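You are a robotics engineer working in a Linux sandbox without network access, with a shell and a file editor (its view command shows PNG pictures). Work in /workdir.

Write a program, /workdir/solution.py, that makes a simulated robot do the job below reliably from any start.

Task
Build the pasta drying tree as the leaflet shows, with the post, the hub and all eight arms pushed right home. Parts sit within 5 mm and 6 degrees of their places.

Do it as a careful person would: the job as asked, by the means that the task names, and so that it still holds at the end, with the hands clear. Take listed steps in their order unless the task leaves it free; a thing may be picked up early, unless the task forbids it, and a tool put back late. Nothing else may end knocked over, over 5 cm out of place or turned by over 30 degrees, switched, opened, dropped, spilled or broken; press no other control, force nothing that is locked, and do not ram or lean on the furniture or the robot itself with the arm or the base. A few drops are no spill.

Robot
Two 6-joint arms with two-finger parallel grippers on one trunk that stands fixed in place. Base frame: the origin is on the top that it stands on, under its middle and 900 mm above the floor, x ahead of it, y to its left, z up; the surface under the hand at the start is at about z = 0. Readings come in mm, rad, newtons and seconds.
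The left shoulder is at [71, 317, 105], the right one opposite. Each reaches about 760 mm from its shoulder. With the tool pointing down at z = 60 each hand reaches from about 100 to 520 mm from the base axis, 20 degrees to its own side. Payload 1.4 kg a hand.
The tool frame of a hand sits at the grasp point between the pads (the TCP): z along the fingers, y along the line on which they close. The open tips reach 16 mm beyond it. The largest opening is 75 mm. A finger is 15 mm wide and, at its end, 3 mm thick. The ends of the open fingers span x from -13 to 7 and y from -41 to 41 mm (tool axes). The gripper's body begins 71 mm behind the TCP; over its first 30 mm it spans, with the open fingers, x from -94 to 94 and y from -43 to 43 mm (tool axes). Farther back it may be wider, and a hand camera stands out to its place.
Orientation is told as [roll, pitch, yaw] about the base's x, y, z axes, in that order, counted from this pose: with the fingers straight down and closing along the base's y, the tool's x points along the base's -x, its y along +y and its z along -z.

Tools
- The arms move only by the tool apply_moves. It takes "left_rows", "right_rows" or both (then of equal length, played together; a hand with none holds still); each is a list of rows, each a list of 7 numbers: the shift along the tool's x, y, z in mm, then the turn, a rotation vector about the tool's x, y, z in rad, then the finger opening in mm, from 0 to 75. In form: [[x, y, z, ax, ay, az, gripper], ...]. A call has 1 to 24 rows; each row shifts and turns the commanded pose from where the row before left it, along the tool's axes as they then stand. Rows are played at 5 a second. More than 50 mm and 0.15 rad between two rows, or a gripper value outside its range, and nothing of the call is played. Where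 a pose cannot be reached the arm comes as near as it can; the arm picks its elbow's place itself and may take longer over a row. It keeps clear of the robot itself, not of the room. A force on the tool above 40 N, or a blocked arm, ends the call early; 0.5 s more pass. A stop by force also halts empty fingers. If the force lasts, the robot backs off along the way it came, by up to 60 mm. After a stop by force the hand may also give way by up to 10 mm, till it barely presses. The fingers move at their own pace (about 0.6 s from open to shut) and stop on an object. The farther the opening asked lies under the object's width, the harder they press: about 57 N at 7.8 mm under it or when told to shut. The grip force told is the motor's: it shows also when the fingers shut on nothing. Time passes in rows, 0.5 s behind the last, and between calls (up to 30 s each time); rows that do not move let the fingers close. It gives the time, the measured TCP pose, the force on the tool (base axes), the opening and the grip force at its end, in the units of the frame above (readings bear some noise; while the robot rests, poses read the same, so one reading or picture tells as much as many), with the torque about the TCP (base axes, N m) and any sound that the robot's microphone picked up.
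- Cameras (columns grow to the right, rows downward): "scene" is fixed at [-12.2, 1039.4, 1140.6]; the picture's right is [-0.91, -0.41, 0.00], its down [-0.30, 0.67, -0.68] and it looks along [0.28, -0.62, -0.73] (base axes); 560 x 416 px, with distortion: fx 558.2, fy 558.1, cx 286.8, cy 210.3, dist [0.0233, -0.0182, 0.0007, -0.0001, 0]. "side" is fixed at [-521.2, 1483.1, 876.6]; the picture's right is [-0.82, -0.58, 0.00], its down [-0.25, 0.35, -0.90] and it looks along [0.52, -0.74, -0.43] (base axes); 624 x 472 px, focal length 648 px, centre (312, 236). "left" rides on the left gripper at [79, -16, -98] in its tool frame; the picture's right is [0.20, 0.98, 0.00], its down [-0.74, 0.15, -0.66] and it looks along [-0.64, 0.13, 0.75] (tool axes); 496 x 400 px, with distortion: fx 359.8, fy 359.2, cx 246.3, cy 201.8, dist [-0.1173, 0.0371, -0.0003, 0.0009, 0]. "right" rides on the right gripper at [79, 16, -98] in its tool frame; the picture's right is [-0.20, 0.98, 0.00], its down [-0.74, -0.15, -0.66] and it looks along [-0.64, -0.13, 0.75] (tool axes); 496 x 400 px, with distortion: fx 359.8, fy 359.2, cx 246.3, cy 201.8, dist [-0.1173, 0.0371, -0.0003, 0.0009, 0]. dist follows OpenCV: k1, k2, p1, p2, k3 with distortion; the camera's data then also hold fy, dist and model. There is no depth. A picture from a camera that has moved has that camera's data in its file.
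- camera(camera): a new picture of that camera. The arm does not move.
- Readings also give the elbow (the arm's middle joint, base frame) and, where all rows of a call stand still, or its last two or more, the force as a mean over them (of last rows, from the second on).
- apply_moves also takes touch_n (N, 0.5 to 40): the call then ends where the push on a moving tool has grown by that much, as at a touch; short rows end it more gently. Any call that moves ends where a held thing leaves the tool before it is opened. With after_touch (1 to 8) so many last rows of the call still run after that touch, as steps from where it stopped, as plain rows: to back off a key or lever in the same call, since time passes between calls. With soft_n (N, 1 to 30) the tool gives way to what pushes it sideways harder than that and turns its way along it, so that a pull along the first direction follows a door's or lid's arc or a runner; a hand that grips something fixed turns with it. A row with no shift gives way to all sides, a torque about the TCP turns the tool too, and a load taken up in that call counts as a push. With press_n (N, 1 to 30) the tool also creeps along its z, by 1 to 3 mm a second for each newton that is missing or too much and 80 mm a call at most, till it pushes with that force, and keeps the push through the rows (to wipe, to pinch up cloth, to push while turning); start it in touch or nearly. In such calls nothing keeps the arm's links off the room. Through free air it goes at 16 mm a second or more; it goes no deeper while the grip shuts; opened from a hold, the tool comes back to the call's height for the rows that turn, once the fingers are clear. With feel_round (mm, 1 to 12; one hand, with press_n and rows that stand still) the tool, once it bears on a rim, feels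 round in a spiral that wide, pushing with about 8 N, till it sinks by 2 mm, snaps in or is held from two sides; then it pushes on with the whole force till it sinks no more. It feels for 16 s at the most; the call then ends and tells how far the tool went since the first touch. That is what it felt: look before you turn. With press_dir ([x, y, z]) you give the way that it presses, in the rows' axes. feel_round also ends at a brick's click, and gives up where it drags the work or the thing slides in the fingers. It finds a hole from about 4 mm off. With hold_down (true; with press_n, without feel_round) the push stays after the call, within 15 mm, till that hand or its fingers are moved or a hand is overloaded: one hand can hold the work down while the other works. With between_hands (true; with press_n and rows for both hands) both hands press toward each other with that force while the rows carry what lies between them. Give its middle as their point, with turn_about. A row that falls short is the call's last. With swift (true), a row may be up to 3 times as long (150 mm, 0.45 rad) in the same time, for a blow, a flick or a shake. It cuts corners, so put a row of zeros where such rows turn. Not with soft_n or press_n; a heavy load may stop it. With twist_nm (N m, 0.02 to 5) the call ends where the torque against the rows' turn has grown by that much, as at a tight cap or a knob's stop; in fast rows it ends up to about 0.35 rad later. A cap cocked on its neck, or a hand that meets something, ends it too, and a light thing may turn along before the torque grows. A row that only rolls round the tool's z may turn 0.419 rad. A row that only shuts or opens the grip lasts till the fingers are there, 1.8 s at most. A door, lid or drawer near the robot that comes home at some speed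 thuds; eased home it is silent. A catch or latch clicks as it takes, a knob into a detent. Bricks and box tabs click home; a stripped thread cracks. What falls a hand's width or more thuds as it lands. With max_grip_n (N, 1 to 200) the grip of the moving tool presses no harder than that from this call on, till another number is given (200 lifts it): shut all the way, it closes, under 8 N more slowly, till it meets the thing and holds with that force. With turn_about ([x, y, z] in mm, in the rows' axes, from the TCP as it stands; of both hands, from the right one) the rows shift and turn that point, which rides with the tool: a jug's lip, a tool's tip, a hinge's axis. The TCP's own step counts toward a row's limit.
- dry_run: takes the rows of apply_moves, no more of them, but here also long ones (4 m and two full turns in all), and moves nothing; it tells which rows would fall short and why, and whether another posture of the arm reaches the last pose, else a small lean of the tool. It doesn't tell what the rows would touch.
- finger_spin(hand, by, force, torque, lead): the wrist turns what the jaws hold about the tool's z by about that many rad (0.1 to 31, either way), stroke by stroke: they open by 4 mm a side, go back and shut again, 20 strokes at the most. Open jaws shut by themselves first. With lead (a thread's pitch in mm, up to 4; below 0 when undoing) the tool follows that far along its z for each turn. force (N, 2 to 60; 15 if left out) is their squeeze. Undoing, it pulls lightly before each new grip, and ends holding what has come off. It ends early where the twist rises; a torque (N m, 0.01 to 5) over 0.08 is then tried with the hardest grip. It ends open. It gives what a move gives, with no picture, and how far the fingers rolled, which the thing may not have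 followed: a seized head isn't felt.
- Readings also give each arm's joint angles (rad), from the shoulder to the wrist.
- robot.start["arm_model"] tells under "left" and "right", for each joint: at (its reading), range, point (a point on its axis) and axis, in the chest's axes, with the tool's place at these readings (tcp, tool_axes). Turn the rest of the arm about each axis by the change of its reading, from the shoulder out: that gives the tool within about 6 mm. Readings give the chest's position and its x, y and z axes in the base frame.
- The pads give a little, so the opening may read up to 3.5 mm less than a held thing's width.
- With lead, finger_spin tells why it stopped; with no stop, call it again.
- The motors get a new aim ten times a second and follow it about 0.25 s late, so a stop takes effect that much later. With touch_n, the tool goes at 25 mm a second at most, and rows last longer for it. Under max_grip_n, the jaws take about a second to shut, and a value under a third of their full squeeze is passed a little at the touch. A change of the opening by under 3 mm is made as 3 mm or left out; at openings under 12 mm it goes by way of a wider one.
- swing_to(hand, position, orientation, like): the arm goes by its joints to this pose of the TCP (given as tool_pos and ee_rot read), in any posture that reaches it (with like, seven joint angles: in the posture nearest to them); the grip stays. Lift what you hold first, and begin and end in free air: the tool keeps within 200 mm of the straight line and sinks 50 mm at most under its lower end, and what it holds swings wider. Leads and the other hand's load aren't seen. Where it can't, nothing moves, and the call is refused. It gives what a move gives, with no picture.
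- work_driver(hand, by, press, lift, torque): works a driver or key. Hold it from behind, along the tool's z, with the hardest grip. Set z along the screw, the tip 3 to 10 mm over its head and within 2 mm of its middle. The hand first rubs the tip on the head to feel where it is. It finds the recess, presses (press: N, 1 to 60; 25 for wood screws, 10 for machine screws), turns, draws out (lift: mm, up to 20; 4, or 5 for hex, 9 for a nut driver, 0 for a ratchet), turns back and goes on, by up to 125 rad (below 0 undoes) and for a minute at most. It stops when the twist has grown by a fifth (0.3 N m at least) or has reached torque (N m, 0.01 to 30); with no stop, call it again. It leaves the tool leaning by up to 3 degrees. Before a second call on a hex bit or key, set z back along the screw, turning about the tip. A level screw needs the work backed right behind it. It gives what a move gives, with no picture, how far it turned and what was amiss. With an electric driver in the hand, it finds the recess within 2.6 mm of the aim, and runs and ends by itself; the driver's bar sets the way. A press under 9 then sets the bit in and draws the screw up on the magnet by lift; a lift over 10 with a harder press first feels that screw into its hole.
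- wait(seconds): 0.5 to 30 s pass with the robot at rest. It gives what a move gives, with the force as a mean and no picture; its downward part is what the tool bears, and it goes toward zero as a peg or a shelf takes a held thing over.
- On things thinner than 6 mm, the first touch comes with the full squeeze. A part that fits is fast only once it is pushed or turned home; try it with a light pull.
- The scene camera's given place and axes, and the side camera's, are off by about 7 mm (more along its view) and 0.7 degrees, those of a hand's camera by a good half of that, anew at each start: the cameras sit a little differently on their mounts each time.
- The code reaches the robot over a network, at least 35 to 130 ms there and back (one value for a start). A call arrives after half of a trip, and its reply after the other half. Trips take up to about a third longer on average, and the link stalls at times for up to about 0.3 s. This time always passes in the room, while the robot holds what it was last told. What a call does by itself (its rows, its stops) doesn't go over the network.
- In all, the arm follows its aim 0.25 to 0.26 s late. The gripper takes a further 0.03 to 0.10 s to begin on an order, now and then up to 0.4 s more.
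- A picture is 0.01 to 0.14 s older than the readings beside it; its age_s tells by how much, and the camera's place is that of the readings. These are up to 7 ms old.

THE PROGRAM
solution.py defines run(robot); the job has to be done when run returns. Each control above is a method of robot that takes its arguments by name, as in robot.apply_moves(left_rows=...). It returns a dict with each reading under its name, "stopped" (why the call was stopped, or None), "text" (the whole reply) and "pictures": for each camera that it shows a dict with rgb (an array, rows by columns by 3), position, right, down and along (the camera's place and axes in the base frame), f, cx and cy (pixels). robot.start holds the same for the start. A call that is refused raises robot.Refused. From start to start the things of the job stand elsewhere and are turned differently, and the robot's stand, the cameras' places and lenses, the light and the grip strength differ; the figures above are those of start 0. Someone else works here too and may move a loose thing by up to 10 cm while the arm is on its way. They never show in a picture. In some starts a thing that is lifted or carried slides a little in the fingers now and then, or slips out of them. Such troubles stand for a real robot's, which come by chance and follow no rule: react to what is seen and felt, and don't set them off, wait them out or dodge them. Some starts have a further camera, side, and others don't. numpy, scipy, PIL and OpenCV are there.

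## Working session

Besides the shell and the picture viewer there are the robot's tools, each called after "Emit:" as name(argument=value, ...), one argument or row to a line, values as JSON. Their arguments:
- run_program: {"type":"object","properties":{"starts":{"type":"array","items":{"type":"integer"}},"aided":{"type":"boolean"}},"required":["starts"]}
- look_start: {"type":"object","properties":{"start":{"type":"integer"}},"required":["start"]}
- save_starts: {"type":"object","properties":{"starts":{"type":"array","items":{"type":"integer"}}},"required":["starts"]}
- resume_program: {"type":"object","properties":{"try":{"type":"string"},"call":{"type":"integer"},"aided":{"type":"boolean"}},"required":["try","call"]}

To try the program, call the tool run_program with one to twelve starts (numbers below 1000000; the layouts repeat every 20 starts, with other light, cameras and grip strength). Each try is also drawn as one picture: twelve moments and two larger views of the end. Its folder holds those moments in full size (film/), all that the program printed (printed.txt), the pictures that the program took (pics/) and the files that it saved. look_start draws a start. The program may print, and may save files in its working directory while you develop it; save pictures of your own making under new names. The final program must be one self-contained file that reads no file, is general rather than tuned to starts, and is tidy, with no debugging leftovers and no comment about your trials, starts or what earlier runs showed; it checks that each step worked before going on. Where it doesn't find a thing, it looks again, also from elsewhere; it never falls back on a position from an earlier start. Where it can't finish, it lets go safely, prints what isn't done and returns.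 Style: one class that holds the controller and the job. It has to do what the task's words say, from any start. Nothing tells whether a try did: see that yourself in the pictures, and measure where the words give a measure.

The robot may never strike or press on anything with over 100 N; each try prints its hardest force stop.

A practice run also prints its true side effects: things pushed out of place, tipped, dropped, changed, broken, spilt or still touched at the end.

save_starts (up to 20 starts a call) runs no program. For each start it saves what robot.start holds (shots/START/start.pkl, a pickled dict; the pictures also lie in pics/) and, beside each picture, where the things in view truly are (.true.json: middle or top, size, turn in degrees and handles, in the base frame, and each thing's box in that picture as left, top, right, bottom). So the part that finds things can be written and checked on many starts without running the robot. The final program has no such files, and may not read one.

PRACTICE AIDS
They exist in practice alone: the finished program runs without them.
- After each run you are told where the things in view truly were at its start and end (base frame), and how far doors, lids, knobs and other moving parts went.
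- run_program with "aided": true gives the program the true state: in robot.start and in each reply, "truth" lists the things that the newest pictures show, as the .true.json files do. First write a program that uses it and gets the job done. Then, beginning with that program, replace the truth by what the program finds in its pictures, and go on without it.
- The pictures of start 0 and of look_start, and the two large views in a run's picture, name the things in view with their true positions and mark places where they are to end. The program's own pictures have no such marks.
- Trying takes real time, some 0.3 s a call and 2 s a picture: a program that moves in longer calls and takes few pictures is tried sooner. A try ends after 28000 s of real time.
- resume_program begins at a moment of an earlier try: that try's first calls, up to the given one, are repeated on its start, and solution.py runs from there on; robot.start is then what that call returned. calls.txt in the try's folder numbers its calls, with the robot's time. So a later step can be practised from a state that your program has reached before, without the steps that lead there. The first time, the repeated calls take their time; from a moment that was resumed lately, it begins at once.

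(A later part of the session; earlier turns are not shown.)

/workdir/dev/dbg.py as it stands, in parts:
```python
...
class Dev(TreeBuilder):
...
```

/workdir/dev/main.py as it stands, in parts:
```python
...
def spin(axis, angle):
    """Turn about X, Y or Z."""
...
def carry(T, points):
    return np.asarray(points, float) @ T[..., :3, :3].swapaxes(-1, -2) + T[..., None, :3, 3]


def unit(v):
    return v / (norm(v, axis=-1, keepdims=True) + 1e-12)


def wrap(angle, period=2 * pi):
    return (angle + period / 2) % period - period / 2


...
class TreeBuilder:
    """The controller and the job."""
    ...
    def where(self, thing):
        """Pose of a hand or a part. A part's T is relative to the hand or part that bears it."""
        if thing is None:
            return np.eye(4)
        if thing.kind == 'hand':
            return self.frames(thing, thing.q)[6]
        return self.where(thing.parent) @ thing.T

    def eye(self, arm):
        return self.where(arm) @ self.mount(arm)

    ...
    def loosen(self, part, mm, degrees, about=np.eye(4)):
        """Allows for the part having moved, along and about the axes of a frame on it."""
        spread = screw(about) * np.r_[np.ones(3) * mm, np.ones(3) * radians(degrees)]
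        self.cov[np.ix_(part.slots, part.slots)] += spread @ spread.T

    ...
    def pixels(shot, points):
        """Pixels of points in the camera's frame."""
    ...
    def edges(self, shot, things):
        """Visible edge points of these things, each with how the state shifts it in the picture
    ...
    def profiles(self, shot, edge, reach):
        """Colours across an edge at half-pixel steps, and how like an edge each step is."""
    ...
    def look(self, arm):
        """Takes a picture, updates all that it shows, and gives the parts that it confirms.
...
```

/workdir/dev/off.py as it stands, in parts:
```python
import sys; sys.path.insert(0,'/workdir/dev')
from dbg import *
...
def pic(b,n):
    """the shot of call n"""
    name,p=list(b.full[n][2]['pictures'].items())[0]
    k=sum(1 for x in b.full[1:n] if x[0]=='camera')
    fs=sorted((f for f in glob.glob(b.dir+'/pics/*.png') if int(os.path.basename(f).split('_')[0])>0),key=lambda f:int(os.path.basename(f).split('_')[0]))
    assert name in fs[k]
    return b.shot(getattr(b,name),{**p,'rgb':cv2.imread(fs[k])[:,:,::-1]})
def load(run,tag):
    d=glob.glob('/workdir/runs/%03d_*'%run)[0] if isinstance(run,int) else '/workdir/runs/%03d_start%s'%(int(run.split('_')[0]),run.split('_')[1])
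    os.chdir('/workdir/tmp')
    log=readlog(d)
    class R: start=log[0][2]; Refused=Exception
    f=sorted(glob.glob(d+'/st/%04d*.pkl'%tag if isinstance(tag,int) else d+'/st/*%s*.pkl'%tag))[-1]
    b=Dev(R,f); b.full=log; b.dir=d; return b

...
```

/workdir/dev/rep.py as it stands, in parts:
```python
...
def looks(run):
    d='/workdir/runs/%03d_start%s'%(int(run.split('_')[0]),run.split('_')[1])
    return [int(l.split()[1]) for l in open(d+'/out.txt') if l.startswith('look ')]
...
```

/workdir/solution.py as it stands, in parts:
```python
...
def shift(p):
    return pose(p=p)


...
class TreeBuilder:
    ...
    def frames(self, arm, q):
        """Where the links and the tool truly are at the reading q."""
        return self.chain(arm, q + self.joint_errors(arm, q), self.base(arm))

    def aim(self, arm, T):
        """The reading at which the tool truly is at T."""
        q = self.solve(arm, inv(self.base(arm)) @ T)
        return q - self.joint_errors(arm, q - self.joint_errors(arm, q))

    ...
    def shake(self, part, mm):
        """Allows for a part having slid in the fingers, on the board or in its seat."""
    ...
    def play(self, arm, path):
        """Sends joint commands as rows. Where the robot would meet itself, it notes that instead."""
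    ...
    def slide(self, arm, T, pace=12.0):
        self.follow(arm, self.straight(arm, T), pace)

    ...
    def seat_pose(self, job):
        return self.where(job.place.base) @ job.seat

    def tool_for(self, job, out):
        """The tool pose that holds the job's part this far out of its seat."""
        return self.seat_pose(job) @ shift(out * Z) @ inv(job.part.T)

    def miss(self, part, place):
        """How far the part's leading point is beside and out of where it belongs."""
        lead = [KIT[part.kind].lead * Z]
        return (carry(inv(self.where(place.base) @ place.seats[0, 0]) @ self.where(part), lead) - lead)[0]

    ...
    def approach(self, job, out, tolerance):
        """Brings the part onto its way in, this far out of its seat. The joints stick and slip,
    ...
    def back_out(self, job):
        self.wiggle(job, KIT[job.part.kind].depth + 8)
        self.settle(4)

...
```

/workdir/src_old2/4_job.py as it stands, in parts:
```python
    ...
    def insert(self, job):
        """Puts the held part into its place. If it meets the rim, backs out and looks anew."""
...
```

```bash
cd /workdir; cat > tmp/fs.py <<'E'
import sys; sys.path.insert(0,'/workdir/dev')
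from off import *
from rep import looks
def scores(b,shot,part,poses,reach=2):
    T=part.T; sc=[]
    for part.T in poses:
        rims=[b.profiles(shot,e,reach)[1].max(1).clip(0,0.25) for e in b.edges(shot,[part]) if e.kind=='hole']
        sc.append(np.concatenate(rims+[np.zeros(10)]).mean())
    part.T=T
    return np.array(sc)
for run in sys.argv[1:]:
  crops=[]
  for n in looks(run):
    b=load(run,n-1)
    if b.places[0].part or n>135: break
    s=pic(b,n); b.snap=lambda arm:s
    seen=TreeBuilder.look(b,s.arm)
    if b.foot not in seen: continue
    t=[x for x in b.full[n][2].get('truth') or [] if x['name'].endswith('foot')]
    F=b.where(b.foot); yaw=np.degrees(wrap(np.arctan2(F[1,0],F[0,0]),pi/2))
    turns=np.arange(-8,8)/16*pi/2
    c=carry(inv(b.eye(s.arm))@F,[[0,0,26]]); ray=unit(F[:3,3]+26*Z-b.eye(s.arm)[:3,3])
    out=''
    for reach in (2,1):
        sc=scores(b,s,b.foot,b.foot.T@spin(Z,turns),reach)
        out+=' | best %+3.0f max %.3f now %.3f min %.3f'%(wrap(yaw+np.degrees(turns[sc.argmax()]),90),sc.max(),sc[8],sc.min())
    print(run,n,s.arm.name[0],'true',wrap(t[0]['yaw'],90) if t else '?','est %.0f'%yaw,'d %.0f dz %.2f'%(norm(c),ray[2]),out,flush=True)
    u,v=b.pixels(s,c)[0]
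    M=np.array([[5,0,100-5*u],[0,5,100-5*v]])
    im=cv2.warpAffine(s.image[:,:,::-1].clip(0,255).astype(np.uint8),M,(200,200),flags=cv2.INTER_CUBIC)
    for e in b.edges(s,[b.foot]):
        if e.kind=='hole':
            for p in e.pixels: cv2.circle(im,tuple(np.round(M@np.r_[p,1]).astype(int)),1,(255,0,0),-1)
    cv2.putText(im,str(n),(3,14),0,.5,(255,255,0)); crops.append(im)
  crops+=[crops[0]*0]*(-len(crops)%7); cv2.imwrite('/workdir/tmp/fs_%s.png'%run,np.vstack([np.hstack(crops[k:k+7]) for k in range(0,len(crops),7)]))
E
nproc; python tmp/fs.py 049_128 > tmp/fs128.txt & python tmp/fs.py 049_132 > tmp/fs132.txt; wait; cat tmp/fs128.txt tmp/fs132.txt
```

```text
2
049_128 8 l true 0.0 est -22 d 306 dz -0.96  | best -22 max 0.082 now 0.082 min 0.040 | best -22 max 0.072 now 0.072 min 0.026
049_128 10 l true 0.0 est -22 d 290 dz -0.99  | best  -6 max 0.182 now 0.145 min 0.122 | best  +0 max 0.181 now 0.126 min 0.103
049_128 14 r true 0.0 est -23 d 310 dz -0.75  | best  -0 max 0.178 now 0.153 min 0.138 | best  -0 max 0.178 now 0.138 min 0.118
049_128 16 r true 0.0 est -22 d 406 dz -0.76  | best +23 max 0.000 now 0.000 min 0.000 | best +23 max 0.000 now 0.000 min 0.000
049_128 26 l true 0.0 est -22 d 384 dz -0.77  | best -11 max 0.129 now 0.116 min 0.102 | best -11 max 0.128 now 0.108 min 0.088
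049_128 28 l true 0.0 est -22 d 313 dz -0.91  | best  +0 max 0.176 now 0.157 min 0.129 | best  -5 max 0.176 now 0.137 min 0.109
049_128 31 l true 0.0 est -22 d 319 dz -0.86  | best +23 max 0.000 now 0.000 min 0.000 | best +23 max 0.000 now 0.000 min 0.000
049_128 33 l true 0.0 est -22 d 323 dz -0.94  | best +23 max 0.000 now 0.000 min 0.000 | best +23 max 0.000 now 0.000 min 0.000
049_128 44 r true 0.0 est -22 d 389 dz -0.69  | best  +0 max 0.165 now 0.152 min 0.144 | best  +0 max 0.165 now 0.147 min 0.127
049_128 47 r true 0.0 est -22 d 272 dz -0.95  | best  +1 max 0.190 now 0.153 min 0.130 | best  +1 max 0.190 now 0.130 min 0.102
049_128 57 r true 0.0 est -22 d 236 dz -0.71  | best  -5 max 0.131 now 0.086 min 0.062 | best  -5 max 0.131 now 0.065 min 0.047
049_128 59 r true 0.0 est -22 d 213 dz -0.61  | best +23 max 0.000 now 0.000 min 0.000 | best +23 max 0.000 now 0.000 min 0.000
049_128 64 r true 0.0 est -22 d 235 dz -0.68  | best  -5 max 0.142 now 0.103 min 0.069 | best  -5 max 0.141 now 0.080 min 0.055
049_128 68 l true 0.0 est -22 d 312 dz -0.62  | best  +1 max 0.154 now 0.139 min 0.112 | best  +1 max 0.154 now 0.125 min 0.096
049_128 70 l true 0.0 est -22 d 292 dz -0.64  | best  +1 max 0.155 now 0.143 min 0.110 | best  +1 max 0.155 now 0.126 min 0.094
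049_128 72 l true 0.0 est -22 d 300 dz -0.68  | best  +1 max 0.151 now 0.130 min 0.102 | best  +1 max 0.151 now 0.112 min 0.084
049_128 74 l true 0.0 est -22 d 297 dz -0.58  | best +12 max 0.135 now 0.130 min 0.108 | best  -5 max 0.134 now 0.116 min 0.094
049_128 79 l true 0.0 est -22 d 297 dz -0.58  | best  -5 max 0.117 now 0.111 min 0.085 | best  -5 max 0.115 now 0.096 min 0.071
049_128 96 l true 0.0 est -21 d 351 dz -0.72  | best  +2 max 0.159 now 0.143 min 0.118 | best  +2 max 0.159 now 0.127 min 0.102
049_128 98 l true 0.0 est -20 d 291 dz -0.61  | best  -3 max 0.150 now 0.135 min 0.108 | best  -3 max 0.150 now 0.123 min 0.091
049_128 100 l true 0.0 est -20 d 316 dz -0.62  | best  +3 max 0.150 now 0.136 min 0.114 | best  +3 max 0.150 now 0.126 min 0.099
049_128 104 l true 0.0 est -20 d 316 dz -0.62  | best  +3 max 0.145 now 0.119 min 0.102 | best  +3 max 0.141 now 0.108 min 0.088
049_128 121 l true 0.0 est -19 d 301 dz -0.54  | best  -2 max 0.150 now 0.140 min 0.117 | best  -2 max 0.150 now 0.128 min 0.101
049_128 123 l true 0.0 est -19 d 318 dz -0.68  | best  +9 max 0.157 now 0.145 min 0.115 | best  +9 max 0.157 now 0.134 min 0.097
049_128 125 l true 0.0 est -19 d 325 dz -0.65  | best  -2 max 0.154 now 0.146 min 0.116 | best  -2 max 0.154 now 0.135 min 0.101
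049_128 127 l true 0.0 est -18 d 324 dz -0.69  | best  -7 max 0.128 now 0.120 min 0.089 | best  -7 max 0.128 now 0.111 min 0.075
049_128 132 l true 0.0 est -19 d 324 dz -0.69  | best +10 max 0.084 now 0.069 min 0.051 | best  +4 max 0.083 now 0.063 min 0.041
049_132 11 l true 0.0 est 2 d 350 dz -0.88  | best  +2 max 0.177 now 0.177 min 0.138 | best  +2 max 0.177 now 0.177 min 0.108
049_132 14 r true 0.0 est 2 d 330 dz -0.88  | best  +2 max 0.165 now 0.165 min 0.111 | best  +2 max 0.165 now 0.165 min 0.094
049_132 16 r true 0.0 est 2 d 410 dz -0.76  | best -43 max 0.000 now 0.000 min 0.000 | best -43 max 0.000 now 0.000 min 0.000
049_132 29 r true 0.0 est 2 d 246 dz -0.73  | best  +8 max 0.145 now 0.140 min 0.082 | best  +8 max 0.143 now 0.140 min 0.063
049_132 31 r true 0.0 est 2 d 223 dz -0.64  | best -43 max 0.000 now 0.000 min 0.000 | best -43 max 0.000 now 0.000 min 0.000
049_132 36 r true 0.0 est 2 d 245 dz -0.70  | best  +2 max 0.158 now 0.158 min 0.101 | best  +2 max 0.158 now 0.158 min 0.083
049_132 41 l true 0.0 est 2 d 385 dz -0.79  | best -43 max 0.000 now 0.000 min 0.000 | best -43 max 0.000 now 0.000 min 0.000
049_132 43 l true 0.0 est 2 d 277 dz -0.36  | best -43 max 0.000 now 0.000 min 0.000 | best -43 max 0.000 now 0.000 min 0.000
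049_132 45 l true 0.0 est 2 d 313 dz -0.49  | best +19 max 0.166 now 0.165 min 0.145 | best  +2 max 0.165 now 0.165 min 0.123
049_132 48 l true 0.0 est 2 d 283 dz -0.63  | best  -4 max 0.174 now 0.174 min 0.119 | best  -4 max 0.174 now 0.174 min 0.095
049_132 50 l true 0.0 est 2 d 291 dz -0.52  | best  -4 max 0.169 now 0.165 min 0.140 | best  -4 max 0.167 now 0.161 min 0.116
049_132 54 l true 0.0 est 2 d 287 dz -0.52  | best -15 max 0.106 now 0.098 min 0.079 | best -21 max 0.077 now 0.045 min 0.045
049_132 74 l true 0.0 est 1 d 343 dz -0.73  | best  +1 max 0.146 now 0.146 min 0.106 | best  +1 max 0.146 now 0.146 min 0.085
049_132 76 l true 0.0 est 2 d 316 dz -0.69  | best  +2 max 0.174 now 0.174 min 0.129 | best  +2 max 0.174 now 0.174 min 0.105
049_132 80 l true 0.0 est 2 d 316 dz -0.69  | best  +7 max 0.149 now 0.143 min 0.110 | best  +7 max 0.148 now 0.138 min 0.096
049_132 97 l true 0.0 est 1 d 295 dz -0.64  | best  +1 max 0.174 now 0.174 min 0.126 | best  +1 max 0.174 now 0.174 min 0.103
049_132 99 l true 0.0 est 1 d 310 dz -0.63  | best  +1 max 0.158 now 0.158 min 0.129 | best  +1 max 0.158 now 0.158 min 0.105
049_132 103 l true 0.0 est 1 d 310 dz -0.63  | best  +1 max 0.132 now 0.132 min 0.111 | best -10 max 0.129 now 0.128 min 0.092
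049_132 121 l true 0.0 est 1 d 300 dz -0.62  | best  -4 max 0.171 now 0.169 min 0.128 | best  -4 max 0.171 now 0.169 min 0.107
049_132 123 l true 0.0 est 1 d 346 dz -0.71  | best -10 max 0.099 now 0.083 min 0.057 | best -10 max 0.099 now 0.083 min 0.040
049_132 125 l true 0.0 est 1 d 292 dz -0.44  | best  +7 max 0.169 now 0.166 min 0.141 | best  +7 max 0.169 now 0.166 min 0.118
049_132 130 l true 0.0 est 1 d 292 dz -0.44  | best  -5 max 0.158 now 0.156 min 0.128 | best -10 max 0.155 now 0.145 min 0.111
```

View /workdir/tmp/fs_049_128.png

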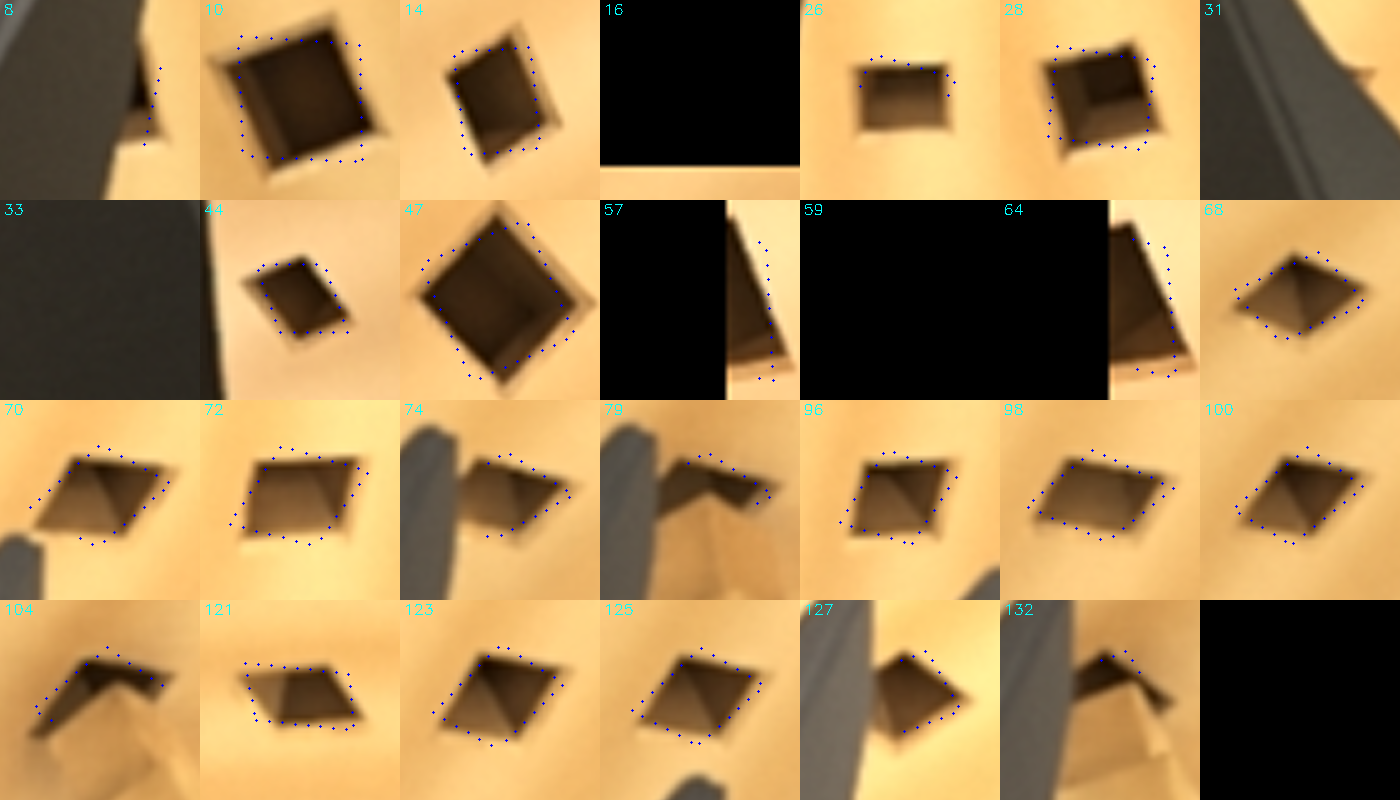

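```bash
cd /workdir; cat dev/mk.sh dev/full.py dev/fin.py dev/ed.py; ls dev; cat src/1_kin.py | sed -n 1,200p
```

```text
cat /workdir/src/[0-9]_*.py > /workdir/dev/main.py
import os
os.environ['OMP_NUM_THREADS']=os.environ['OPENBLAS_NUM_THREADS']='1'
import sys; sys.path.insert(0,'/workdir/dev')
from dbg import *
@guard
def run(robot,box):
    b=Dev(robot); box.append(b); b.build()
import re,subprocess
subprocess.run(['sh','/workdir/dev/mk.sh'])
s=open('/workdir/dev/main.py').read()
s=s.replace("    def tell(self, *words):\n        pass\n\n","")
s=re.sub(r"(?m)^ *self\.tell\(.*\n","",s)
s=s.replace("        seen = self.fit(self.snap(self.other(job.arm)), tree + [job.part])[0]\n","        self.fit(self.snap(self.other(job.arm)), tree + [job.part])\n")
assert 'tell(' not in s
compile(s,'solution.py','exec')
for k,l in enumerate(s.splitlines()):
    if len(l)>120: print('long',k+1,len(l),l.strip()[:80])
open('/workdir/solution.py','w').write(s); print(len(s.splitlines()),'lines')
def sub(f,a,b):
    f='/workdir/src/'+f; s=open(f).read(); assert s.count(a)==1,(f,s.count(a),a); open(f,'w').write(s.replace(a,b))
def cut(f,start,end,b):
    """replace from the line that holds start up to (not including) the one that holds end (None: end of file)"""
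    f='/workdir/src/'+f; s=open(f).read(); assert s.count(start)==1,(f,s.count(start),start)
    i=s.rfind('\n',0,s.index(start))+1; j=len(s) if end is None else s.rfind('\n',0,s.index(end,i+len(start)))+1
    open(f,'w').write(s[:i]+b+s[j:])
__pycache__
an1.py
an10.py
an11.py
an12.py
an13.py
an14.py
an2.py
an20.py
an21.py
an22.py
an23.py
an24.py
an25.py
an26.py
an27.py
an28.py
an29.py
an3.py
an30.py
an31.py
an32.py
an4.py
an5.py
an6.py
an7.py
an8.py
an9.py
body.py
cal.py
cal2.py
cam.py
dbg.py
draw.py
e1.py
e2.py
e3.py
e4.py
e5.py
e6.py
e7.py
ed.py
fin.py
final_v1.py
final_v2.py
final_v3.py
final_v4.py
fing.py
fit.py
fr1.py
fr2.py
fr3.py
full.py
hack.py
k2.py
kin.py
lg.sh
main.py
mk.sh
mock.py
mont.py
off.py
rep.py
seq.py
st1.py
st10.py
st11.py
st2.py
st3.py
st4.py
st5.py
st6.py
st7.py
st8.py
st9.py
truth.py
xp.py
    # ---------------------------------------------------------------- kinematics

    def make_arm(self, name):
        """Link lengths, joint limits and collision spheres from the robot's own arm model."""
        start = self.robot.start
        model = {key: np.array(value) for key, value in start['arm_model'][name].items()}
        chest = pose(np.array(start['chest axes']).T, start['chest position'])
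        point = carry(chest, model['point'][JOINTS])
        axis = unit(model['axis'][JOINTS] @ chest[:3, :3].T)
        tool = chest @ twist(untwist(pose(model['tool_axes'].T, model['tcp'])))
        wrist = point[5] + axis[5] * ((point[4] - point[5]) @ axis[5])
        lengths = [norm((point[1] - point[0])[:2]), norm(point[2] - point[1]),
                   norm(point[3] - point[2]), norm(wrist - point[3]), 0]
        flange = spin(Y, pi / 2) @ shift((tool[:3, 3] - wrist) @ tool[:3, :3])
        links = [shift([*point[0][:2], point[1][2]])] + [shift(d * X) for d in lengths] + [flange]
        arm = Rec(name=name, kind='hand', links=links, slots=self.reserve(len(ARM_ERRORS)),
                  errors=USUAL_ERRORS.copy(), way=np.zeros(6), trim=np.zeros(6), grip=75.0, held=None,
                  barred=[], tints=[], parking=radians([85 * np.sign(point[0][1]), -120, 105, 75, 0, 0]))
        q = self.solve(arm, tool)
        frames = self.chain(arm, q)
        sign = np.sign([frames[k][:3, :3] @ AXES[k] @ axis[k] for k in range(6)])
        arm.limits = np.sort(q + sign * (model['range'][JOINTS].T - model['at'][JOINTS]), 0)
        arm.limits[0, 2] = radians(8)  # the elbow stays bent one way
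        arm.limits[:, 4] = radians([-78, 78])  # near the wrist's singular pose the readings go astray
        upper, fore, hand = lengths[1:4]
        knee = [14, 0, 58]
        arm.balls = [beads([0, 0, -85], [15, 0, 0], 45), beads(40 * X, upper * X, 38),
                     np.vstack([beads(0 * X, knee, 42), beads(knee, fore * X, 34)]),
                     np.vstack([beads(-12 * Y, 12 * Y, 36), beads(35 * X, hand * X, 36),
                                beads([hand, 0, 45], [hand, 0, 62], 37)])]
        reading = self.reading(start, name)
        arm.lens = inv(reading) @ self.camera_pose(start['pictures'][name])
        arm.q = arm.goal = arm.sent = self.solve(arm, reading)
        return arm

    @staticmethod
    def reading(reply, name):
        turn = Rotation.from_euler('xyz', reply[name + '_ee_rot']).as_matrix()
        return pose(turn, reply[name + '_tool_pos']) @ DOWN

    @staticmethod
    def camera_pose(picture):
        axes = np.array([picture['right'], picture['down'], picture['along']]).T
        return twist(untwist(pose(axes, picture['position'])))

    @staticmethod
    def chain(arm, q, T=np.eye(4)):
        """Frames of the six links and the tool of a flawless arm."""
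        frames = []
        for k in range(6):
            T = T @ arm.links[k] @ spin(AXES[k], q[..., k])
            frames.append(T)
        return frames + [T @ arm.links[6]]

    @staticmethod
    def solve(arm, T):
        """Joint angles of a flawless arm; out of reach, the elbow comes out straight."""
        wrist = T @ inv(arm.links[6])
        x, y, z = np.moveaxis(wrist[..., :3, 3] - arm.links[0][:3, 3], -1, 0)
        azimuth = np.arctan2(y, x)
        R = spin(Z, -azimuth) @ wrist
        yaw, pitch = np.arcsin(R[..., 1, 0].clip(-1, 1)), np.arctan2(-R[..., 2, 0], R[..., 0, 0])
        offset, upper, fore, hand = (link[0, 3] for link in arm.links[1:5])
        r, z = np.hypot(x, y) - offset - hand * np.cos(pitch), z + hand * np.sin(pitch)
        bend = np.arccos(np.clip((r * r + z * z - upper ** 2 - fore ** 2) / (2 * upper * fore), -1, 1))
        lift = -np.arctan2(z, r) - np.arctan2(fore * np.sin(bend), upper + fore * np.cos(bend))
        R = spin(Z, -yaw) @ spin(Y, -pitch) @ R
        roll = np.arctan2(R[..., 2, 1], R[..., 1, 1])
        return np.stack([azimuth, lift, bend, pitch - lift - bend, yaw, roll], -1)

    @staticmethod
    def torques(frames, point, force):
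        """Joint torques (N m) from a force at a point."""
        return np.stack([(np.cross(point - F[..., :3, 3], force) * (F[..., :3, :3] @ a)).sum(-1)
                         for F, a in zip(frames, AXES)], -1) / 1000

    def error_terms(self, arm, q):
        """What the five kinds of joint error are multiplied by."""
        frames = self.chain(arm, q)
        torque = sum(
            self.torques(frames, carry(frames[k], [centre])[..., 0, :], -9.81 * mass * Z)
            * (np.arange(6) <= k) for k, mass, centre in MASSES)
        return np.stack(np.broadcast_arrays(1.0, torque, np.tanh(torque / 0.05), arm.way, 1.0), -2)

    def joint_errors(self, arm, q):
        return (self.error_terms(arm, q) * arm.errors[:30].reshape(5, 6)).sum(-2)

    @staticmethod
    def base(arm):
        return arm.links[0] @ twist(arm.errors[BASE]) @ inv(arm.links[0])

    def frames(self, arm, q):
        """Where the links and the tool truly are at the reading q."""
        return self.chain(arm, q + self.joint_errors(arm, q), self.base(arm))

    def aim(self, arm, T):
        """The reading at which the tool truly is at T."""
        q = self.solve(arm, inv(self.base(arm)) @ T)
        return q - self.joint_errors(arm, q - self.joint_errors(arm, q))

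    @staticmethod
    def slack(arm, q):
        """Room left: in half degrees to the nearest joint limit, and in mm to full stretch.
        The wrist also keeps ahead of the base's axis."""
        lengths = [link[0, 3] for link in arm.links[1:5]]
        ahead = lengths[0] + np.cos(np.cumsum(q[..., 1:4], -1)) @ lengths[1:]
        stretch = (lengths[1] + lengths[2]) * (1 - np.cos(q[..., 2] / 2)) - 1.3
        angle = np.minimum(q - arm.limits[0], arm.limits[1] - q).min(-1)
        return np.minimum.reduce([2 * np.degrees(angle), stretch, 0.4 * (ahead - 30)])

    # ---------------------------------------------------------------- the filter

    def where(self, thing):
        """Pose of a hand or a part. A part's T is relative to the hand or part that bears it."""
        if thing is None:
            return np.eye(4)
        if thing.kind == 'hand':
            return self.frames(thing, thing.q)[6]
        return self.where(thing.parent) @ thing.T

    def eye(self, arm):
        return self.where(arm) @ self.mount(arm)

    @staticmethod
    def mount(arm):
        return arm.lens @ twist(arm.errors[MOUNT])

    def motion(self, thing):
        """How a hand or part moves with each entry of the state (6 x size)."""
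        if thing is not None and thing.kind != 'hand':
            G = self.motion(thing.parent)
            G[:, thing.slots] += screw(self.where(thing))
            return G
        G = np.zeros((6, self.size))
        if thing is not None:
            joints = np.array([screw(F)[:, 3:] @ a for F, a in zip(self.frames(thing, thing.q), AXES)])
            G[:, thing.slots[:30]] = np.tile(joints.T, 5) * self.error_terms(thing, thing.q).ravel()
            G[:, thing.slots[BASE]] = screw(thing.links[0])
        return G

    def nudge(self, step):
        for arm in self.arms:
            arm.errors = arm.errors + step[arm.slots]
        for part in self.known():
            part.T = part.T @ twist(step[part.slots])

    def known(self):
        return [part for part in self.parts if part.T is not None]

    def put(self, part, parent, T, mm, degrees):
        """Starts a part afresh at T on its parent, with this spread along and about its axes."""
        part.parent, part.T = parent, T
        self.cov[part.slots] = self.cov[:, part.slots] = 0
        self.loosen(part, mm, degrees)

    def attach(self, part, parent, turn=np.eye(4)):
        """Lets another hand or part bear a part. A turn renames the axes of a symmetric part."""
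        T = self.where(part) @ turn
        A = np.eye(self.size)
        A[part.slots] = inv(screw(T)) @ (self.motion(part) - self.motion(parent))
        self.cov = A @ self.cov @ A.T
        part.parent, part.T = parent, inv(self.where(parent)) @ T

    def loosen(self, part, mm, degrees, about=np.eye(4)):
        """Allows for the part having moved, along and about the axes of a frame on it."""
        spread = screw(about) * np.r_[np.ones(3) * mm, np.ones(3) * radians(degrees)]
        self.cov[np.ix_(part.slots, part.slots)] += spread @ spread.T

    def note(self, reply):
        """Takes in new readings. An arm that has moved forgets its posture-bound error."""
        self.reply = reply
        for arm in self.arms:
            q = self.solve(arm, self.reading(reply, arm.name))
            keep = np.exp(-norm(q - arm.q) / 0.8)
            slots = arm.slots[DRIFT]
            self.cov[slots] *= keep
            self.cov[:, slots] *= keep
            self.cov[slots, slots] += (1 - keep ** 2) * ARM_ERRORS[DRIFT] ** 2
            arm.errors[DRIFT] *= keep
            arm.way = np.clip(arm.way + (q - arm.q) / radians(0.15), -1, 1)
            arm.q, arm.width = q, reply[arm.name + '_gripper_width']
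```

```bash
cd /workdir; python - <<'E'
import glob,re,collections
for kind in ('post','hub','rod'):
    c=collections.Counter(); fails=[]
    for f in sorted(glob.glob('runs/04[0-9]_*/out.txt')):
        cur=None; n=0; first=False
        for l in open(f):
            if l.startswith('job '):
                if cur and n: c[n]+=1
                w=l.split(); cur=w[1]==kind; n=0; arm='left' if 'left' in l else 'right'; last=None
            elif cur and 'ready' in l:
                if n: fails.append((f[5:17],arm,lag))
                n+=1; first=True
            elif cur and l.startswith('   lag') and first:
                lag=l.strip()[4:60]; first=False
        if cur and n: c[n]+=1
    print(kind,sorted(c.items()))
    for x in fails: print('   ',*x)
E
```

```text
post [(1, 43), (2, 1), (5, 1), (8, 1)]
    041_start113 right [ 3.2   9.56 19.77] [ 2.28  9.38 19.86] True True
    049_start128 right [-0.36 12.1  19.15] [-0.96 10.9  19.37] True True
    049_start128 right [ 2.03  9.07 18.77] [ 0.42  8.66 19.51] True True
    049_start128 right [ 0.65  0.76 18.56] [-0.03  8.41 18.52] True True
    049_start128 right [ 0.39  1.18 18.66] [ 0.25  7.55 18.7 ] True True
    049_start128 right [ 2.9   9.03 18.56] [ 1.59  9.02 18.69] True True
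    049_start128 right [ 1.85  7.99 18.62] [ 0.94  8.   19.14] True True
    049_start128 right [ 3.76 10.36 19.01] [ 2.73 10.04 19.1 ] True True
    049_start132 right [ 1.73  8.95 19.36] [ 3.8   8.63 19.72] True True
    049_start132 right [ 4.11 12.93 20.09] [ 3.77 12.58 20.23] True True
    049_start132 right [ 5.36  8.5  19.85] [ 4.82  8.53 19.85] True True
    049_start132 right [ 4.78  9.42 20.52] [ 4.81  9.5  20.96] True True
hub [(1, 45)]
rod [(1, 347), (2, 5)]
    040_start102 right [ 1.33  1.56 10.05] [1.69 0.11 6.65] True True
    040_start122 right [-2.24 -0.55  6.4 ] [-2.05 -0.46  6.69] True True
    041_start103 left [-2.58 -1.11 20.26] [ 2.31 -3.65  8.94] True True
    041_start107 right [-4.03  3.79 23.13] [ 0.37  0.77 10.71] True True
    041_start111 right [ 0.28 -0.96  8.5 ] [ 0.1  -0.26  9.4 ] True True
```

```bash
cd /workdir; cat dev/xp.py dev/e7.py dev/st11.py dev/lg.sh; head -3 runs/049_start132/calls.txt; grep -v dry_run runs/049_start132/calls.txt | awk '{print NR, $0}' | sed -n '53,58p;79,83p;102,106p;129,133p'; ls runs/049_start132/st | head -50 | tr '\n' ' '
```

```text
import pickle, numpy as np
from kin import *
np.set_printoptions(suppress=True, precision=2, linewidth=170)

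class X:
    """Exploration helper: keeps the commanded pose and logs everything."""
    def __init__(self, robot):
        self.robot = robot
        self.r = robot.start
        self.log = [('start', {}, robot.start)]
        s = robot.start
        if 'arm_model' not in s:
            s = pickle.load(open('/workdir/shots/0/start.pkl', 'rb'))
        self.arm = {h: Arm(s, h) for h in ('left', 'right')}
        self.cmd = {h: read_pose(self.r, h) for h in self.arm}
        self.grip = {h: 75.0 for h in self.arm}
    def call(self, name, **kw):
        r = getattr(self.robot, name)(**kw)
        self.log.append((name, kw, r))
        if 'left_tool_pos' in r:
            self.r = r
        return r
    def save(self):
        pickle.dump(self.log, open('log.pkl', 'wb'))
    def T(self, h): return read_pose(self.r, h)
    def q(self, h): return read_q(self.r, h)
    def rows(self, h, Ts, grip=None):
        out = []
        g = self.grip[h] if grip is None else grip
        C = self.cmd[h]
        for T in Ts:
            D = inv(C) @ T
            out.append([float(v) for v in np.r_[D[:3, 3], rotvec(D[:3, :3]), g]])
            C = T
        self.cmd[h] = C; self.grip[h] = g
        return out
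    def line(self, h, T, step=25, astep=0.12, grip=None, still=2, **kw):
        C = self.cmd[h]
        v = rotvec(C[:3, :3].T @ T[:3, :3]); d = T[:3, 3] - C[:3, 3]
        n = int(max(1, np.ceil(np.linalg.norm(d) / step), np.ceil(np.linalg.norm(v) / astep)))
        Ts = [pose(C[:3, :3] @ rot(v * k / n), C[:3, 3] + d * k / n) for k in range(1, n + 1)] + [T] * still
        return self.play(h, Ts, grip, **kw)
    def play(self, h, Ts, grip=None, **kw):
        for i in range(0, len(Ts), 24):
            r = self.call('apply_moves', **{h + '_rows': self.rows(h, Ts[i:i + 24], grip)}, **kw)
            if not getattr(self, "quiet", 0) or r["stopped"]: self.rep(h)
            if r['stopped'] or any('out of reach' in k for k in r):
                print([(k, v) for k, v in r.items() if 'out of reach' in k])
                self.cmd[h] = self.T(h)
                break
        return r
    def joint(self, h, T, q=None, grip=None, still=2, **kw):
        A = self.arm[h]
        q0, _ = A.ik(self.cmd[h], self.q(h), margin=0)
        q1, e = A.ik(T, q0 if q is None else q)
        if e > 1: print('IK miss', e)
        n = 1
        while True:
            Ts = [A.fk(q0 + (q1 - q0) * k / n) for k in range(n + 1)]
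            if all(np.linalg.norm((inv(a) @ b)[:3, 3]) < 30 and np.linalg.norm(rotvec((inv(a) @ b)[:3, :3])) < 0.13 for a, b in zip(Ts, Ts[1:])): break
            n += 1
        return self.play(h, Ts[1:] + [Ts[-1]] * still, grip, **kw)
    def rep(self, h):
        r = self.r; T = self.T(h); C = self.cmd[h]
        print(len(self.log) - 1, h[0], 't', r['time_s'], 'p', T[:3, 3], 'err', T[:3, 3] - C[:3, 3], np.degrees(rotvec(T[:3, :3] @ C[:3, :3].T)), 'F', r[h + '_contact_force'], 'w', r[h + '_gripper_width'], r['stopped'] or '', [v for k, v in r.items() if 'sound' in k or 'hear' in k])
    def cam(self, c):
        return self.call('camera', camera=c)

def tool(p, yaw=0, pitch=0, roll=0):
    """pitch: degrees from straight down towards the yaw direction."""
    y, t, r = np.radians([yaw, pitch, roll])
    return pose(rot([0, 0, y]) @ rot([0, -t, 0]) @ DOWN @ rot([0, 0, r]), p)
from ed import *
f='2_vis.py'
sub(f,'''        start, (score, ended) = part.T, self.match(shot, part)
        if ended:
            return 0
        scores = {0: score + 25}
        for way in range(-6, 25, 3) if part.parent in self.parts else range(-99, 100, 3):
''','''        seated = part.parent in self.parts
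        unsure = np.trace(self.doubt(part, part.parent, Z)) > 1 if seated else self.wanted(part)
        if part is self.hub or not unsure:
            return 0
        start, (score, ended) = part.T, self.match(shot, part)
        scores, reach = {0: score + 25}, 0 if ended else 24 if seated else 99
        for way in range(-reach, reach, 3):
''')
sub(f,'''        wanted = self.job and self.job.part
        unsure = [wanted] + [place.part for place in self.places if not place.home]
        ways = [self.slid(shot, part) if part in unsure and part is not self.hub else 0 for part in things]
''','''        ways = [self.slid(shot, part) for part in things]
''')
sub(f,"if part.absent > (part is not wanted) and","if part.absent > (not self.wanted(part)) and")
sub(f,'''    def match(self, shot, part):
''','''    def wanted(self, part):
        return self.job is not None and part is self.job.part

    def match(self, shot, part):
''')
import sys; A=sys.argv[1:]; sys.argv=['x','[]']
from mock import *
from draw import draw
r=Mock(3); b=r.b=B(r); b.layout=3; b.survey()
b.put(b.foot,None,shift([365,200,8]),.1,.1); b.put(b.post,b.foot,b.places[0].seats[0,0],.1,.1); b.put(b.hub,b.post,b.places[1].seats[0,0],.1,.1)
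for p in b.rods:
    print(p.name,b.where(p)[:2,3],[[b.pick_room(a,p,s).max().round(1) for a in b.arms] for s in (3,4,5)])
p=b.rods[4]; a=b.right
R=b.pick_room(a,p,3); t,g=np.unravel_index(R.argmax(),R.shape)
T=b.grasp_pose(p,b.turns(p)[t]@KIT['rod'].grips[g]); print(T, np.degrees(b.aim(a,T)))
a.q=b.aim(a,T); a.width=42
draw(b,extra=b.rods_by(4))
grep -vE "^look .*\| [0-9]{1,2} [0-9.]+s$|sight|seat room|^         |== mark|lag|ready|None \{'stops so far" /workdir/runs/$1/out.txt | uniq | cut -c1-${2:-190}
1 0.6 s dry_run
2 3.0 s apply_moves
3 3.5 s dry_run
53 85 186.1 s apply_moves
54 86 186.3 s camera
55 87 191.0 s camera
56 89 195.6 s apply_moves
57 91 196.8 s apply_moves
58 93 197.9 s apply_moves
79 129 271.9 s apply_moves
80 130 272.0 s camera
81 131 275.5 s camera
82 133 280.2 s apply_moves
83 135 281.4 s apply_moves
102 168 341.1 s apply_moves
103 169 341.2 s camera
104 170 344.1 s camera
105 172 348.5 s apply_moves
106 174 354.0 s apply_moves
129 212 419.7 s apply_moves
130 213 419.8 s camera
131 214 422.4 s camera
132 216 426.5 s apply_moves
133 218 432.1 s apply_moves
0003.pkl 0005.pkl 0007.pkl 0010.pkl 0013.pkl 0015.pkl 0017.pkl 0019.pkl 0023.pkl 0025job.pkl 0028.pkl 0030.pkl 0035.pkl 0037.pkl 0040.pkl 0042.pkl 0044.pkl 0047.pkl 0049.pkl 0053.pkl 0054.pkl 0070.pkl 0073.pkl 0075.pkl 0079.pkl 0080.pkl 0094.pkl 0096.pkl 0098.pkl 0102.pkl 0103.pkl 0115job.pkl 0118.pkl 0120.pkl 0122.pkl 0124.pkl 0129.pkl 0130.pkl 0144.pkl 0146.pkl 0148.pkl 0153.pkl 0154.pkl 0172.pkl 0172job.pkl 0175.pkl 0177.pkl 0178job.pkl 0182.pkl 0184.pkl 
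```

```bash
cd /workdir; sh dev/mk.sh; cat > dev/x1.py <<'E'
import os
os.environ['OMP_NUM_THREADS']=os.environ['OPENBLAS_NUM_THREADS']='1'
import sys; sys.path.insert(0,'/workdir/dev')
from dbg import *
def wig(s,job,out,skew):
    arm, seat = job.arm, s.seat_pose(job)
    start = (inv(seat) @ s.frames(arm, arm.goal)[6] @ job.part.T)[2, 3]
    cycles = max(round(abs(out - start) / 3.2), 3)
    t = np.arange(1, 8 * cycles + 1) / 8
    sway = np.c_[2.5 * np.sin(2 * pi * t), 2 * np.sin(pi * t), 0 * t]+skew
    sway = sway @ (s.where(job.place.base) @ job.place.seats[0, 0])[:3, :3].T
    way = shift(np.outer(start + (out - start) * t / cycles, Z))
    q = s.aim(arm, shift(sway) @ seat @ way @ inv(job.part.T))
    arm.goal = q[-1]
    s.play(arm, np.clip(np.vstack([q, q[-1]]) + arm.trim, *arm.limits + [[0.004], [-0.004]]))
@guard
def run(robot,box):
    b=Dev(robot,'/workdir/runs/049_start132/st/0054.pkl'); box.append(b); job=b.job; arm=job.arm
    print('tool',b.where(arm)[:3],'foot',b.where(b.foot)[:3])
    def ready(first=False):
        if not first:
            b.slide(arm,b.tool_for(job,45),8); b.slide(arm,b.tool_for(job,36),8); b.approach(job,28,1.5); b.shake(b.post,1.5); b.look(b.left); b.look(arm); b.look(b.left)
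        else: b.look(arm)
        b.approach(job,23.5,0.7); print('READY',b.miss(b.post,job.place),'trim',np.degrees(arm.trim),'res',np.degrees(arm.goal-arm.q)); b.lag(job)
    ready(True)
    for k in range(2):
        wig(b,job,21,np.zeros(3)); print('FREE',b.miss(b.post,job.place),'res',np.degrees(arm.goal-arm.q)); b.lag(job); ready()
    for skew in ([0,0,0],[0,-1.5,0],[0,0,0],[-0.5,-2.5,0],[0,0,0],[0,-1.5,0]):
        wig(b,job,9,np.array(skew)); print('SKEW',skew,'res',np.degrees(arm.goal-arm.q)); b.lag(job); b.back_out(job); ready()
E
cp dev/x1.py solution.py
```

```text
(no output)
```

Emit:
resume_program(
  try="049_start132",
  call=86,
  aided=true,
)

```text
start 132: the program ran to its end; ended at 481 s after 196 calls; force stops 0; side effects: drier post is still touched; picture: runs/050_start132/film.png
truly, at the start (base frame, mm): drying tree post middle [310.0, 120.0, 20.0], turned -90.0 degrees; drying tree hub middle [390.0, 415.0, 38.0], turned -90.0 degrees; drying arm middle [370.0, 494.0, 24.0], turned -90.0 degrees; drying arm middle [370.0, 538.0, 24.0], turned -90.0 degrees; drying arm middle [370.0, 582.0, 24.0], turned -90.0 degrees; drying arm middle [370.0, 626.0, 24.0], turned -90.0 degrees; drying arm middle [370.0, 44.0, 24.0], turned -90.0 degrees; drying arm middle [370.0, 0.0, 24.0], turned -90.0 degrees; drying arm middle [370.0, -44.0, 24.0], turned -90.0 degrees; drying arm middle [370.0, -88.0, 24.0], turned -90.0 degrees; pasta dough piece middle [270.0, -310.0, 8.0], turned 100.0 degrees; salad spinner lid middle [608.0, -170.0, 143.0], turned to -0.0 degrees (shut 0.0, open 100.0); bean cup middle [239.0, 849.0, 35.0], turned 120.0 degrees; spinner basket middle [610.0, -170.0, 57.0], turned to 0.0 degrees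 (shut 0.0, open 360.0); salad spinner middle [619.0, -170.0, 70.0], turned -90.0 degrees; salad spinner crank middle [657.0, -170.0, 184.0], turned to 0.0 degrees (shut 0.0, open 360.0)
truly, at the end (base frame, mm): drying tree post middle [274.0, 274.0, 165.0], turned 178.0 degrees; drying tree hub middle [390.0, 415.0, 38.0], turned -90.0 degrees; drying arm middle [370.0, 494.0, 24.0], turned -90.0 degrees; drying arm middle [370.0, 538.0, 24.0], turned -90.0 degrees; drying arm middle [370.0, 582.0, 24.0], turned -90.0 degrees; drying arm middle [370.0, 626.0, 24.0], turned -90.0 degrees; drying arm middle [370.0, 44.0, 24.0], turned -90.0 degrees; drying arm middle [370.0, 0.0, 24.0], turned -90.0 degrees; drying arm middle [370.0, -44.0, 24.0], turned -90.0 degrees; drying arm middle [370.0, -88.0, 24.0], turned -90.0 degrees; drying tree foot middle [274.0, 275.0, 21.0], turned -91.0 degrees; green pastry board middle [315.0, 270.0, 12.0], turned -90.0 degrees; drying tree leaflet middle [590.0, 350.0, 133.0], turned -90.0 degrees; washed lettuce heart middle [638.0, 87.0, 16.0], turned 102.0 degrees
truly, parts that move: salad spinner lid turns from 0 (shut) to 100 (open) degrees: -0 at the start, -0 to -0 on the way, -0 at the end; spinner basket turns from 0 (shut) to 360 (open) degrees: 0 at the start, 0 to 0 on the way, 0 at the end; salad spinner crank turns from 0 (shut) to 360 (open) degrees: 0 at the start, 0 to 0 on the way, 0 at the end; west bench drawer slides from 0 (shut) to 330 (open) mm: 0 at the start, 0 to 0 on the way, 0 at the end; middle bench drawer slides from 0 (shut) to 330 (open) mm: 0 at the start, 0 to 0 on the way, 0 at the end
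real 371 s, cpu 94 s
```

```bash
cd /workdir; cp dev/final_v4.py solution.py; grep -v '^look' runs/050_start132/out.txt | cut -c1-200
```

```text
tool [[  0.    -1.    -0.03 267.06]
 [ -0.4   -0.03   0.92 270.85]
 [ -0.92   0.01  -0.4  186.43]] foot [[  1.    -0.03   0.   267.21]
 [  0.03   1.    -0.   276.39]
 [ -0.     0.     1.     7.85]]
READY [ 0.18 -0.18 22.63] trim [-0.09 -0.41  0.26 -1.35  0.19 -0.2 ] res [-0.03  0.27 -0.75  0.66  0.08  0.1 ]
   lag [-1.88  0.38 22.56] [ 0.18 -0.18 22.63] True True
         [('post', [273.0, 270.0, 165.0], -179.0, 0), ('foot', [275.0, 270.0, 21.0], -90.0, 0)]
FREE [ 1.16  1.75 21.9 ] res [-0.08  0.1  -0.44  0.8   0.16  0.07]
   lag [-0.88  1.55 21.84] [ 1.16  1.75 21.9 ] True True
         [('post', [274.0, 270.0, 164.0], -179.0, 1), ('foot', [275.0, 270.0, 21.0], -90.0, 0)]
READY [-0.38 -0.34 23.64] trim [-0.18 -0.07 -0.14 -0.81  0.36 -0.09] res [-0.06  0.32 -0.63  0.48  0.05  0.01]
   lag [-1.94  0.07 23.66] [-0.38 -0.34 23.64] True True
         [('post', [274.0, 270.0, 167.0], -179.0, 0), ('foot', [275.0, 270.0, 21.0], -90.0, 0)]
FREE [ 0.97  2.19 21.53] res [-0.1  -0.05 -0.16  0.66  0.14 -0.01]
   lag [-0.56  2.19 21.62] [ 0.97  2.19 21.53] True True
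         [('post', [274.0, 271.0, 163.0], -179.0, 0), ('foot', [275.0, 270.0, 21.0], -90.0, 0)]
READY [-0.53 -0.31 22.65] trim [-0.25 -0.18  0.04 -1.03  0.39 -0.07] res [-0.   -0.15  0.25 -0.3   0.08 -0.14]
   lag [-1.38 -0.41 22.9 ] [-0.53 -0.31 22.65] True True
         [('post', [273.0, 270.0, 165.0], -179.0, 0), ('foot', [275.0, 270.0, 21.0], -90.0, 0)]
SKEW [0, 0, 0] res [ 0.06  0.35  0.29  0.97 -0.61 -0.11]
   lag [ 0.59  1.62 18.03] [ 1.11  6.06 17.87] True True
         [('post', [276.0, 271.0, 163.0], -178.0, 2), ('foot', [276.0, 273.0, 21.0], -90.0, 0)]
READY [ 0.32  0.18 22.82] trim [-0.27 -0.21  0.01 -0.9   0.2   0.15] res [ 0.01 -0.02 -0.12  0.19  0.18 -0.14]
   lag [-0.87  0.65 22.77] [ 0.32  0.18 22.82] True True
         [('post', [275.0, 273.0, 165.0], -179.0, 0), ('foot', [276.0, 272.0, 21.0], -89.0, 0)]
SKEW [0, -1.5, 0] res [ 0.02  0.14 -0.1   0.59 -0.09 -0.17]
   lag [-0.22  0.38 11.3 ] [ 0.31  0.82 11.2 ] True True
         [('post', [275.0, 272.0, 155.0], -179.0, 1), ('foot', [276.0, 273.0, 21.0], -89.0, 0)]
READY [ 0.01  0.25 22.23] trim [-0.32 -0.33  0.04 -0.95  0.2  -0.16] res [ 0.04  0.11 -0.64  0.72 -0.19 -0.04]
   lag [-0.5  -0.6  22.26] [ 0.01  0.25 22.23] True True
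         [('post', [276.0, 271.0, 165.0], 180.0, 0), ('foot', [275.0, 273.0, 21.0], -89.0, 0)]
SKEW [0, 0, 0] res [-0.15  0.03  0.12  2.    0.1  -0.38]
   lag [ 1.58  1.24 17.79] [ 2.35  9.83 17.9 ] True True
         [('post', [275.0, 277.0, 161.0], 180.0, 2), ('foot', [276.0, 282.0, 21.0], -90.0, 0)]
READY [ 0.22 -0.4  23.03] trim [-0.38 -0.09 -0.55 -0.22  0.16 -0.47] res [ 0.13 -0.03 -0.07  0.05 -0.47  0.09]
   lag [-0.49 -1.07 23.19] [ 0.22 -0.4  23.03] True True
         [('post', [276.0, 275.0, 166.0], 180.0, 0), ('foot', [275.0, 277.0, 21.0], -90.0, 0)]
SKEW [-0.5, -2.5, 0] res [-0.07 -0.22 -0.18  1.02  0.23 -0.05]
   lag [0.97 0.55 9.38] [1.24 1.14 9.08] True True
         [('post', [274.0, 276.0, 151.0], 180.0, 1), ('foot', [275.0, 278.0, 21.0], -91.0, 0)]
READY [-0.08 -0.16 20.41] trim [-0.57  0.05 -0.73 -0.33  0.64 -0.4 ] res [ 0.01 -0.21 -0.22  0.23 -0.33  0.27]
   lag [ 0.03 -0.69 20.71] [-0.08 -0.16 20.41] True True
         [('post', [274.0, 276.0, 162.0], 179.0, 0), ('foot', [275.0, 277.0, 21.0], -91.0, 0)]
SKEW [0, 0, 0] res [-0.05  0.14 -0.59  0.97 -0.21  0.25]
   lag [1.03 0.89 9.08] [1.06 1.66 8.85] True True
         [('post', [274.0, 276.0, 152.0], 179.0, 1), ('foot', [275.0, 277.0, 21.0], -91.0, 0)]
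READY [-0.49 -0.42 20.17] trim [-0.67  0.23 -1.17 -0.08  0.7  -0.26] res [-0.07 -0.07 -0.48  0.42 -0.21  0.15]
   lag [-0.47 -1.06 20.4 ] [-0.49 -0.42 20.17] True True
         [('post', [274.0, 275.0, 162.0], 179.0, 0), ('foot', [274.0, 276.0, 21.0], -91.0, 0)]
SKEW [0, -1.5, 0] res [-0.08  0.28 -0.63  1.03  0.08  0.01]
   lag [ 0.62  0.71 10.39] [ 0.79  0.42 10.16] True True
         [('post', [273.0, 274.0, 154.0], 178.0, 1), ('foot', [274.0, 276.0, 21.0], -91.0, 0)]
READY [-0.25 -0.03 22.66] trim [-0.75  0.57 -1.7   0.26  0.53 -0.32] res [-0.1  -0.04 -0.06  0.08  0.17 -0.16]
   lag [-0.84 -0.73 22.93] [-0.25 -0.03 22.66] True True
         [('post', [274.0, 274.0, 165.0], 178.0, 0), ('foot', [274.0, 275.0, 21.0], -91.0, 0)]
```

```bash
cd /workdir; cat > tmp/fl.py <<'E'
import sys; sys.path.insert(0,'/workdir/dev')
from off import *
from rep import looks
run=sys.argv[1]
for n in map(int,sys.argv[2].split(',')):
    out=[]
    for deg in (0,10,20):
        b=load(run,n-1); s=pic(b,n); b.snap=lambda arm:s; b.discover=lambda shot:None
        b.loosen(b.foot,0,deg*Z)
        seen=TreeBuilder.look(b,s.arm); F=b.where(b.foot)
        out.append('%.0f(%.1f)%s'%(np.degrees(wrap(np.arctan2(F[1,0],F[0,0]),pi/2)),np.degrees(np.sqrt(b.cov[b.foot.slots[5],b.foot.slots[5]])),'' if b.foot in seen else '!'))
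    print(run,n,out,flush=True)
E
python tmp/fl.py 049_128 68,70,96,98,100,121,123,125 > tmp/a.txt & python tmp/fl.py 049_132 45,48,50,74,76,97,99,121,123 > tmp/b.txt; wait; cat tmp/a.txt tmp/b.txt
```

```text
049_128 68 ['-22(0.9)', '-4(2.6)', '-1(2.6)']
049_128 70 ['-22(0.9)', '-17(2.8)', '-2(2.5)']
049_128 96 ['-21(1.8)', '-3(2.3)', '-1(2.4)']
049_128 98 ['-20(1.5)', '-10(2.4)', '-4(2.1)']
049_128 100 ['-20(1.4)', '-6(2.8)', '-2(2.8)']
049_128 121 ['-19(1.9)', '-11(2.7)', '-10(2.7)']
049_128 123 ['-19(1.7)', '-6(2.7)', '-2(2.5)']
049_128 125 ['-19(1.5)', '-6(2.7)', '-1(2.4)']
049_132 45 ['2(1.0)', '1(2.8)', '0(2.9)']
049_132 48 ['2(0.9)', '1(2.5)', '1(2.6)']
049_132 50 ['2(0.9)', '-2(3.0)', '-3(2.9)']
049_132 74 ['1(1.7)', '1(2.3)', '1(2.4)']
049_132 76 ['2(1.4)', '1(2.2)', '1(2.3)']
049_132 97 ['1(1.7)', '2(2.2)', '0(2.4)']
049_132 99 ['1(1.4)', '3(2.5)', '3(2.5)']
049_132 121 ['1(1.8)', '2(2.4)', '2(2.5)']
049_132 123 ['1(1.5)', '-0(2.8)', '-1(2.9)']
```

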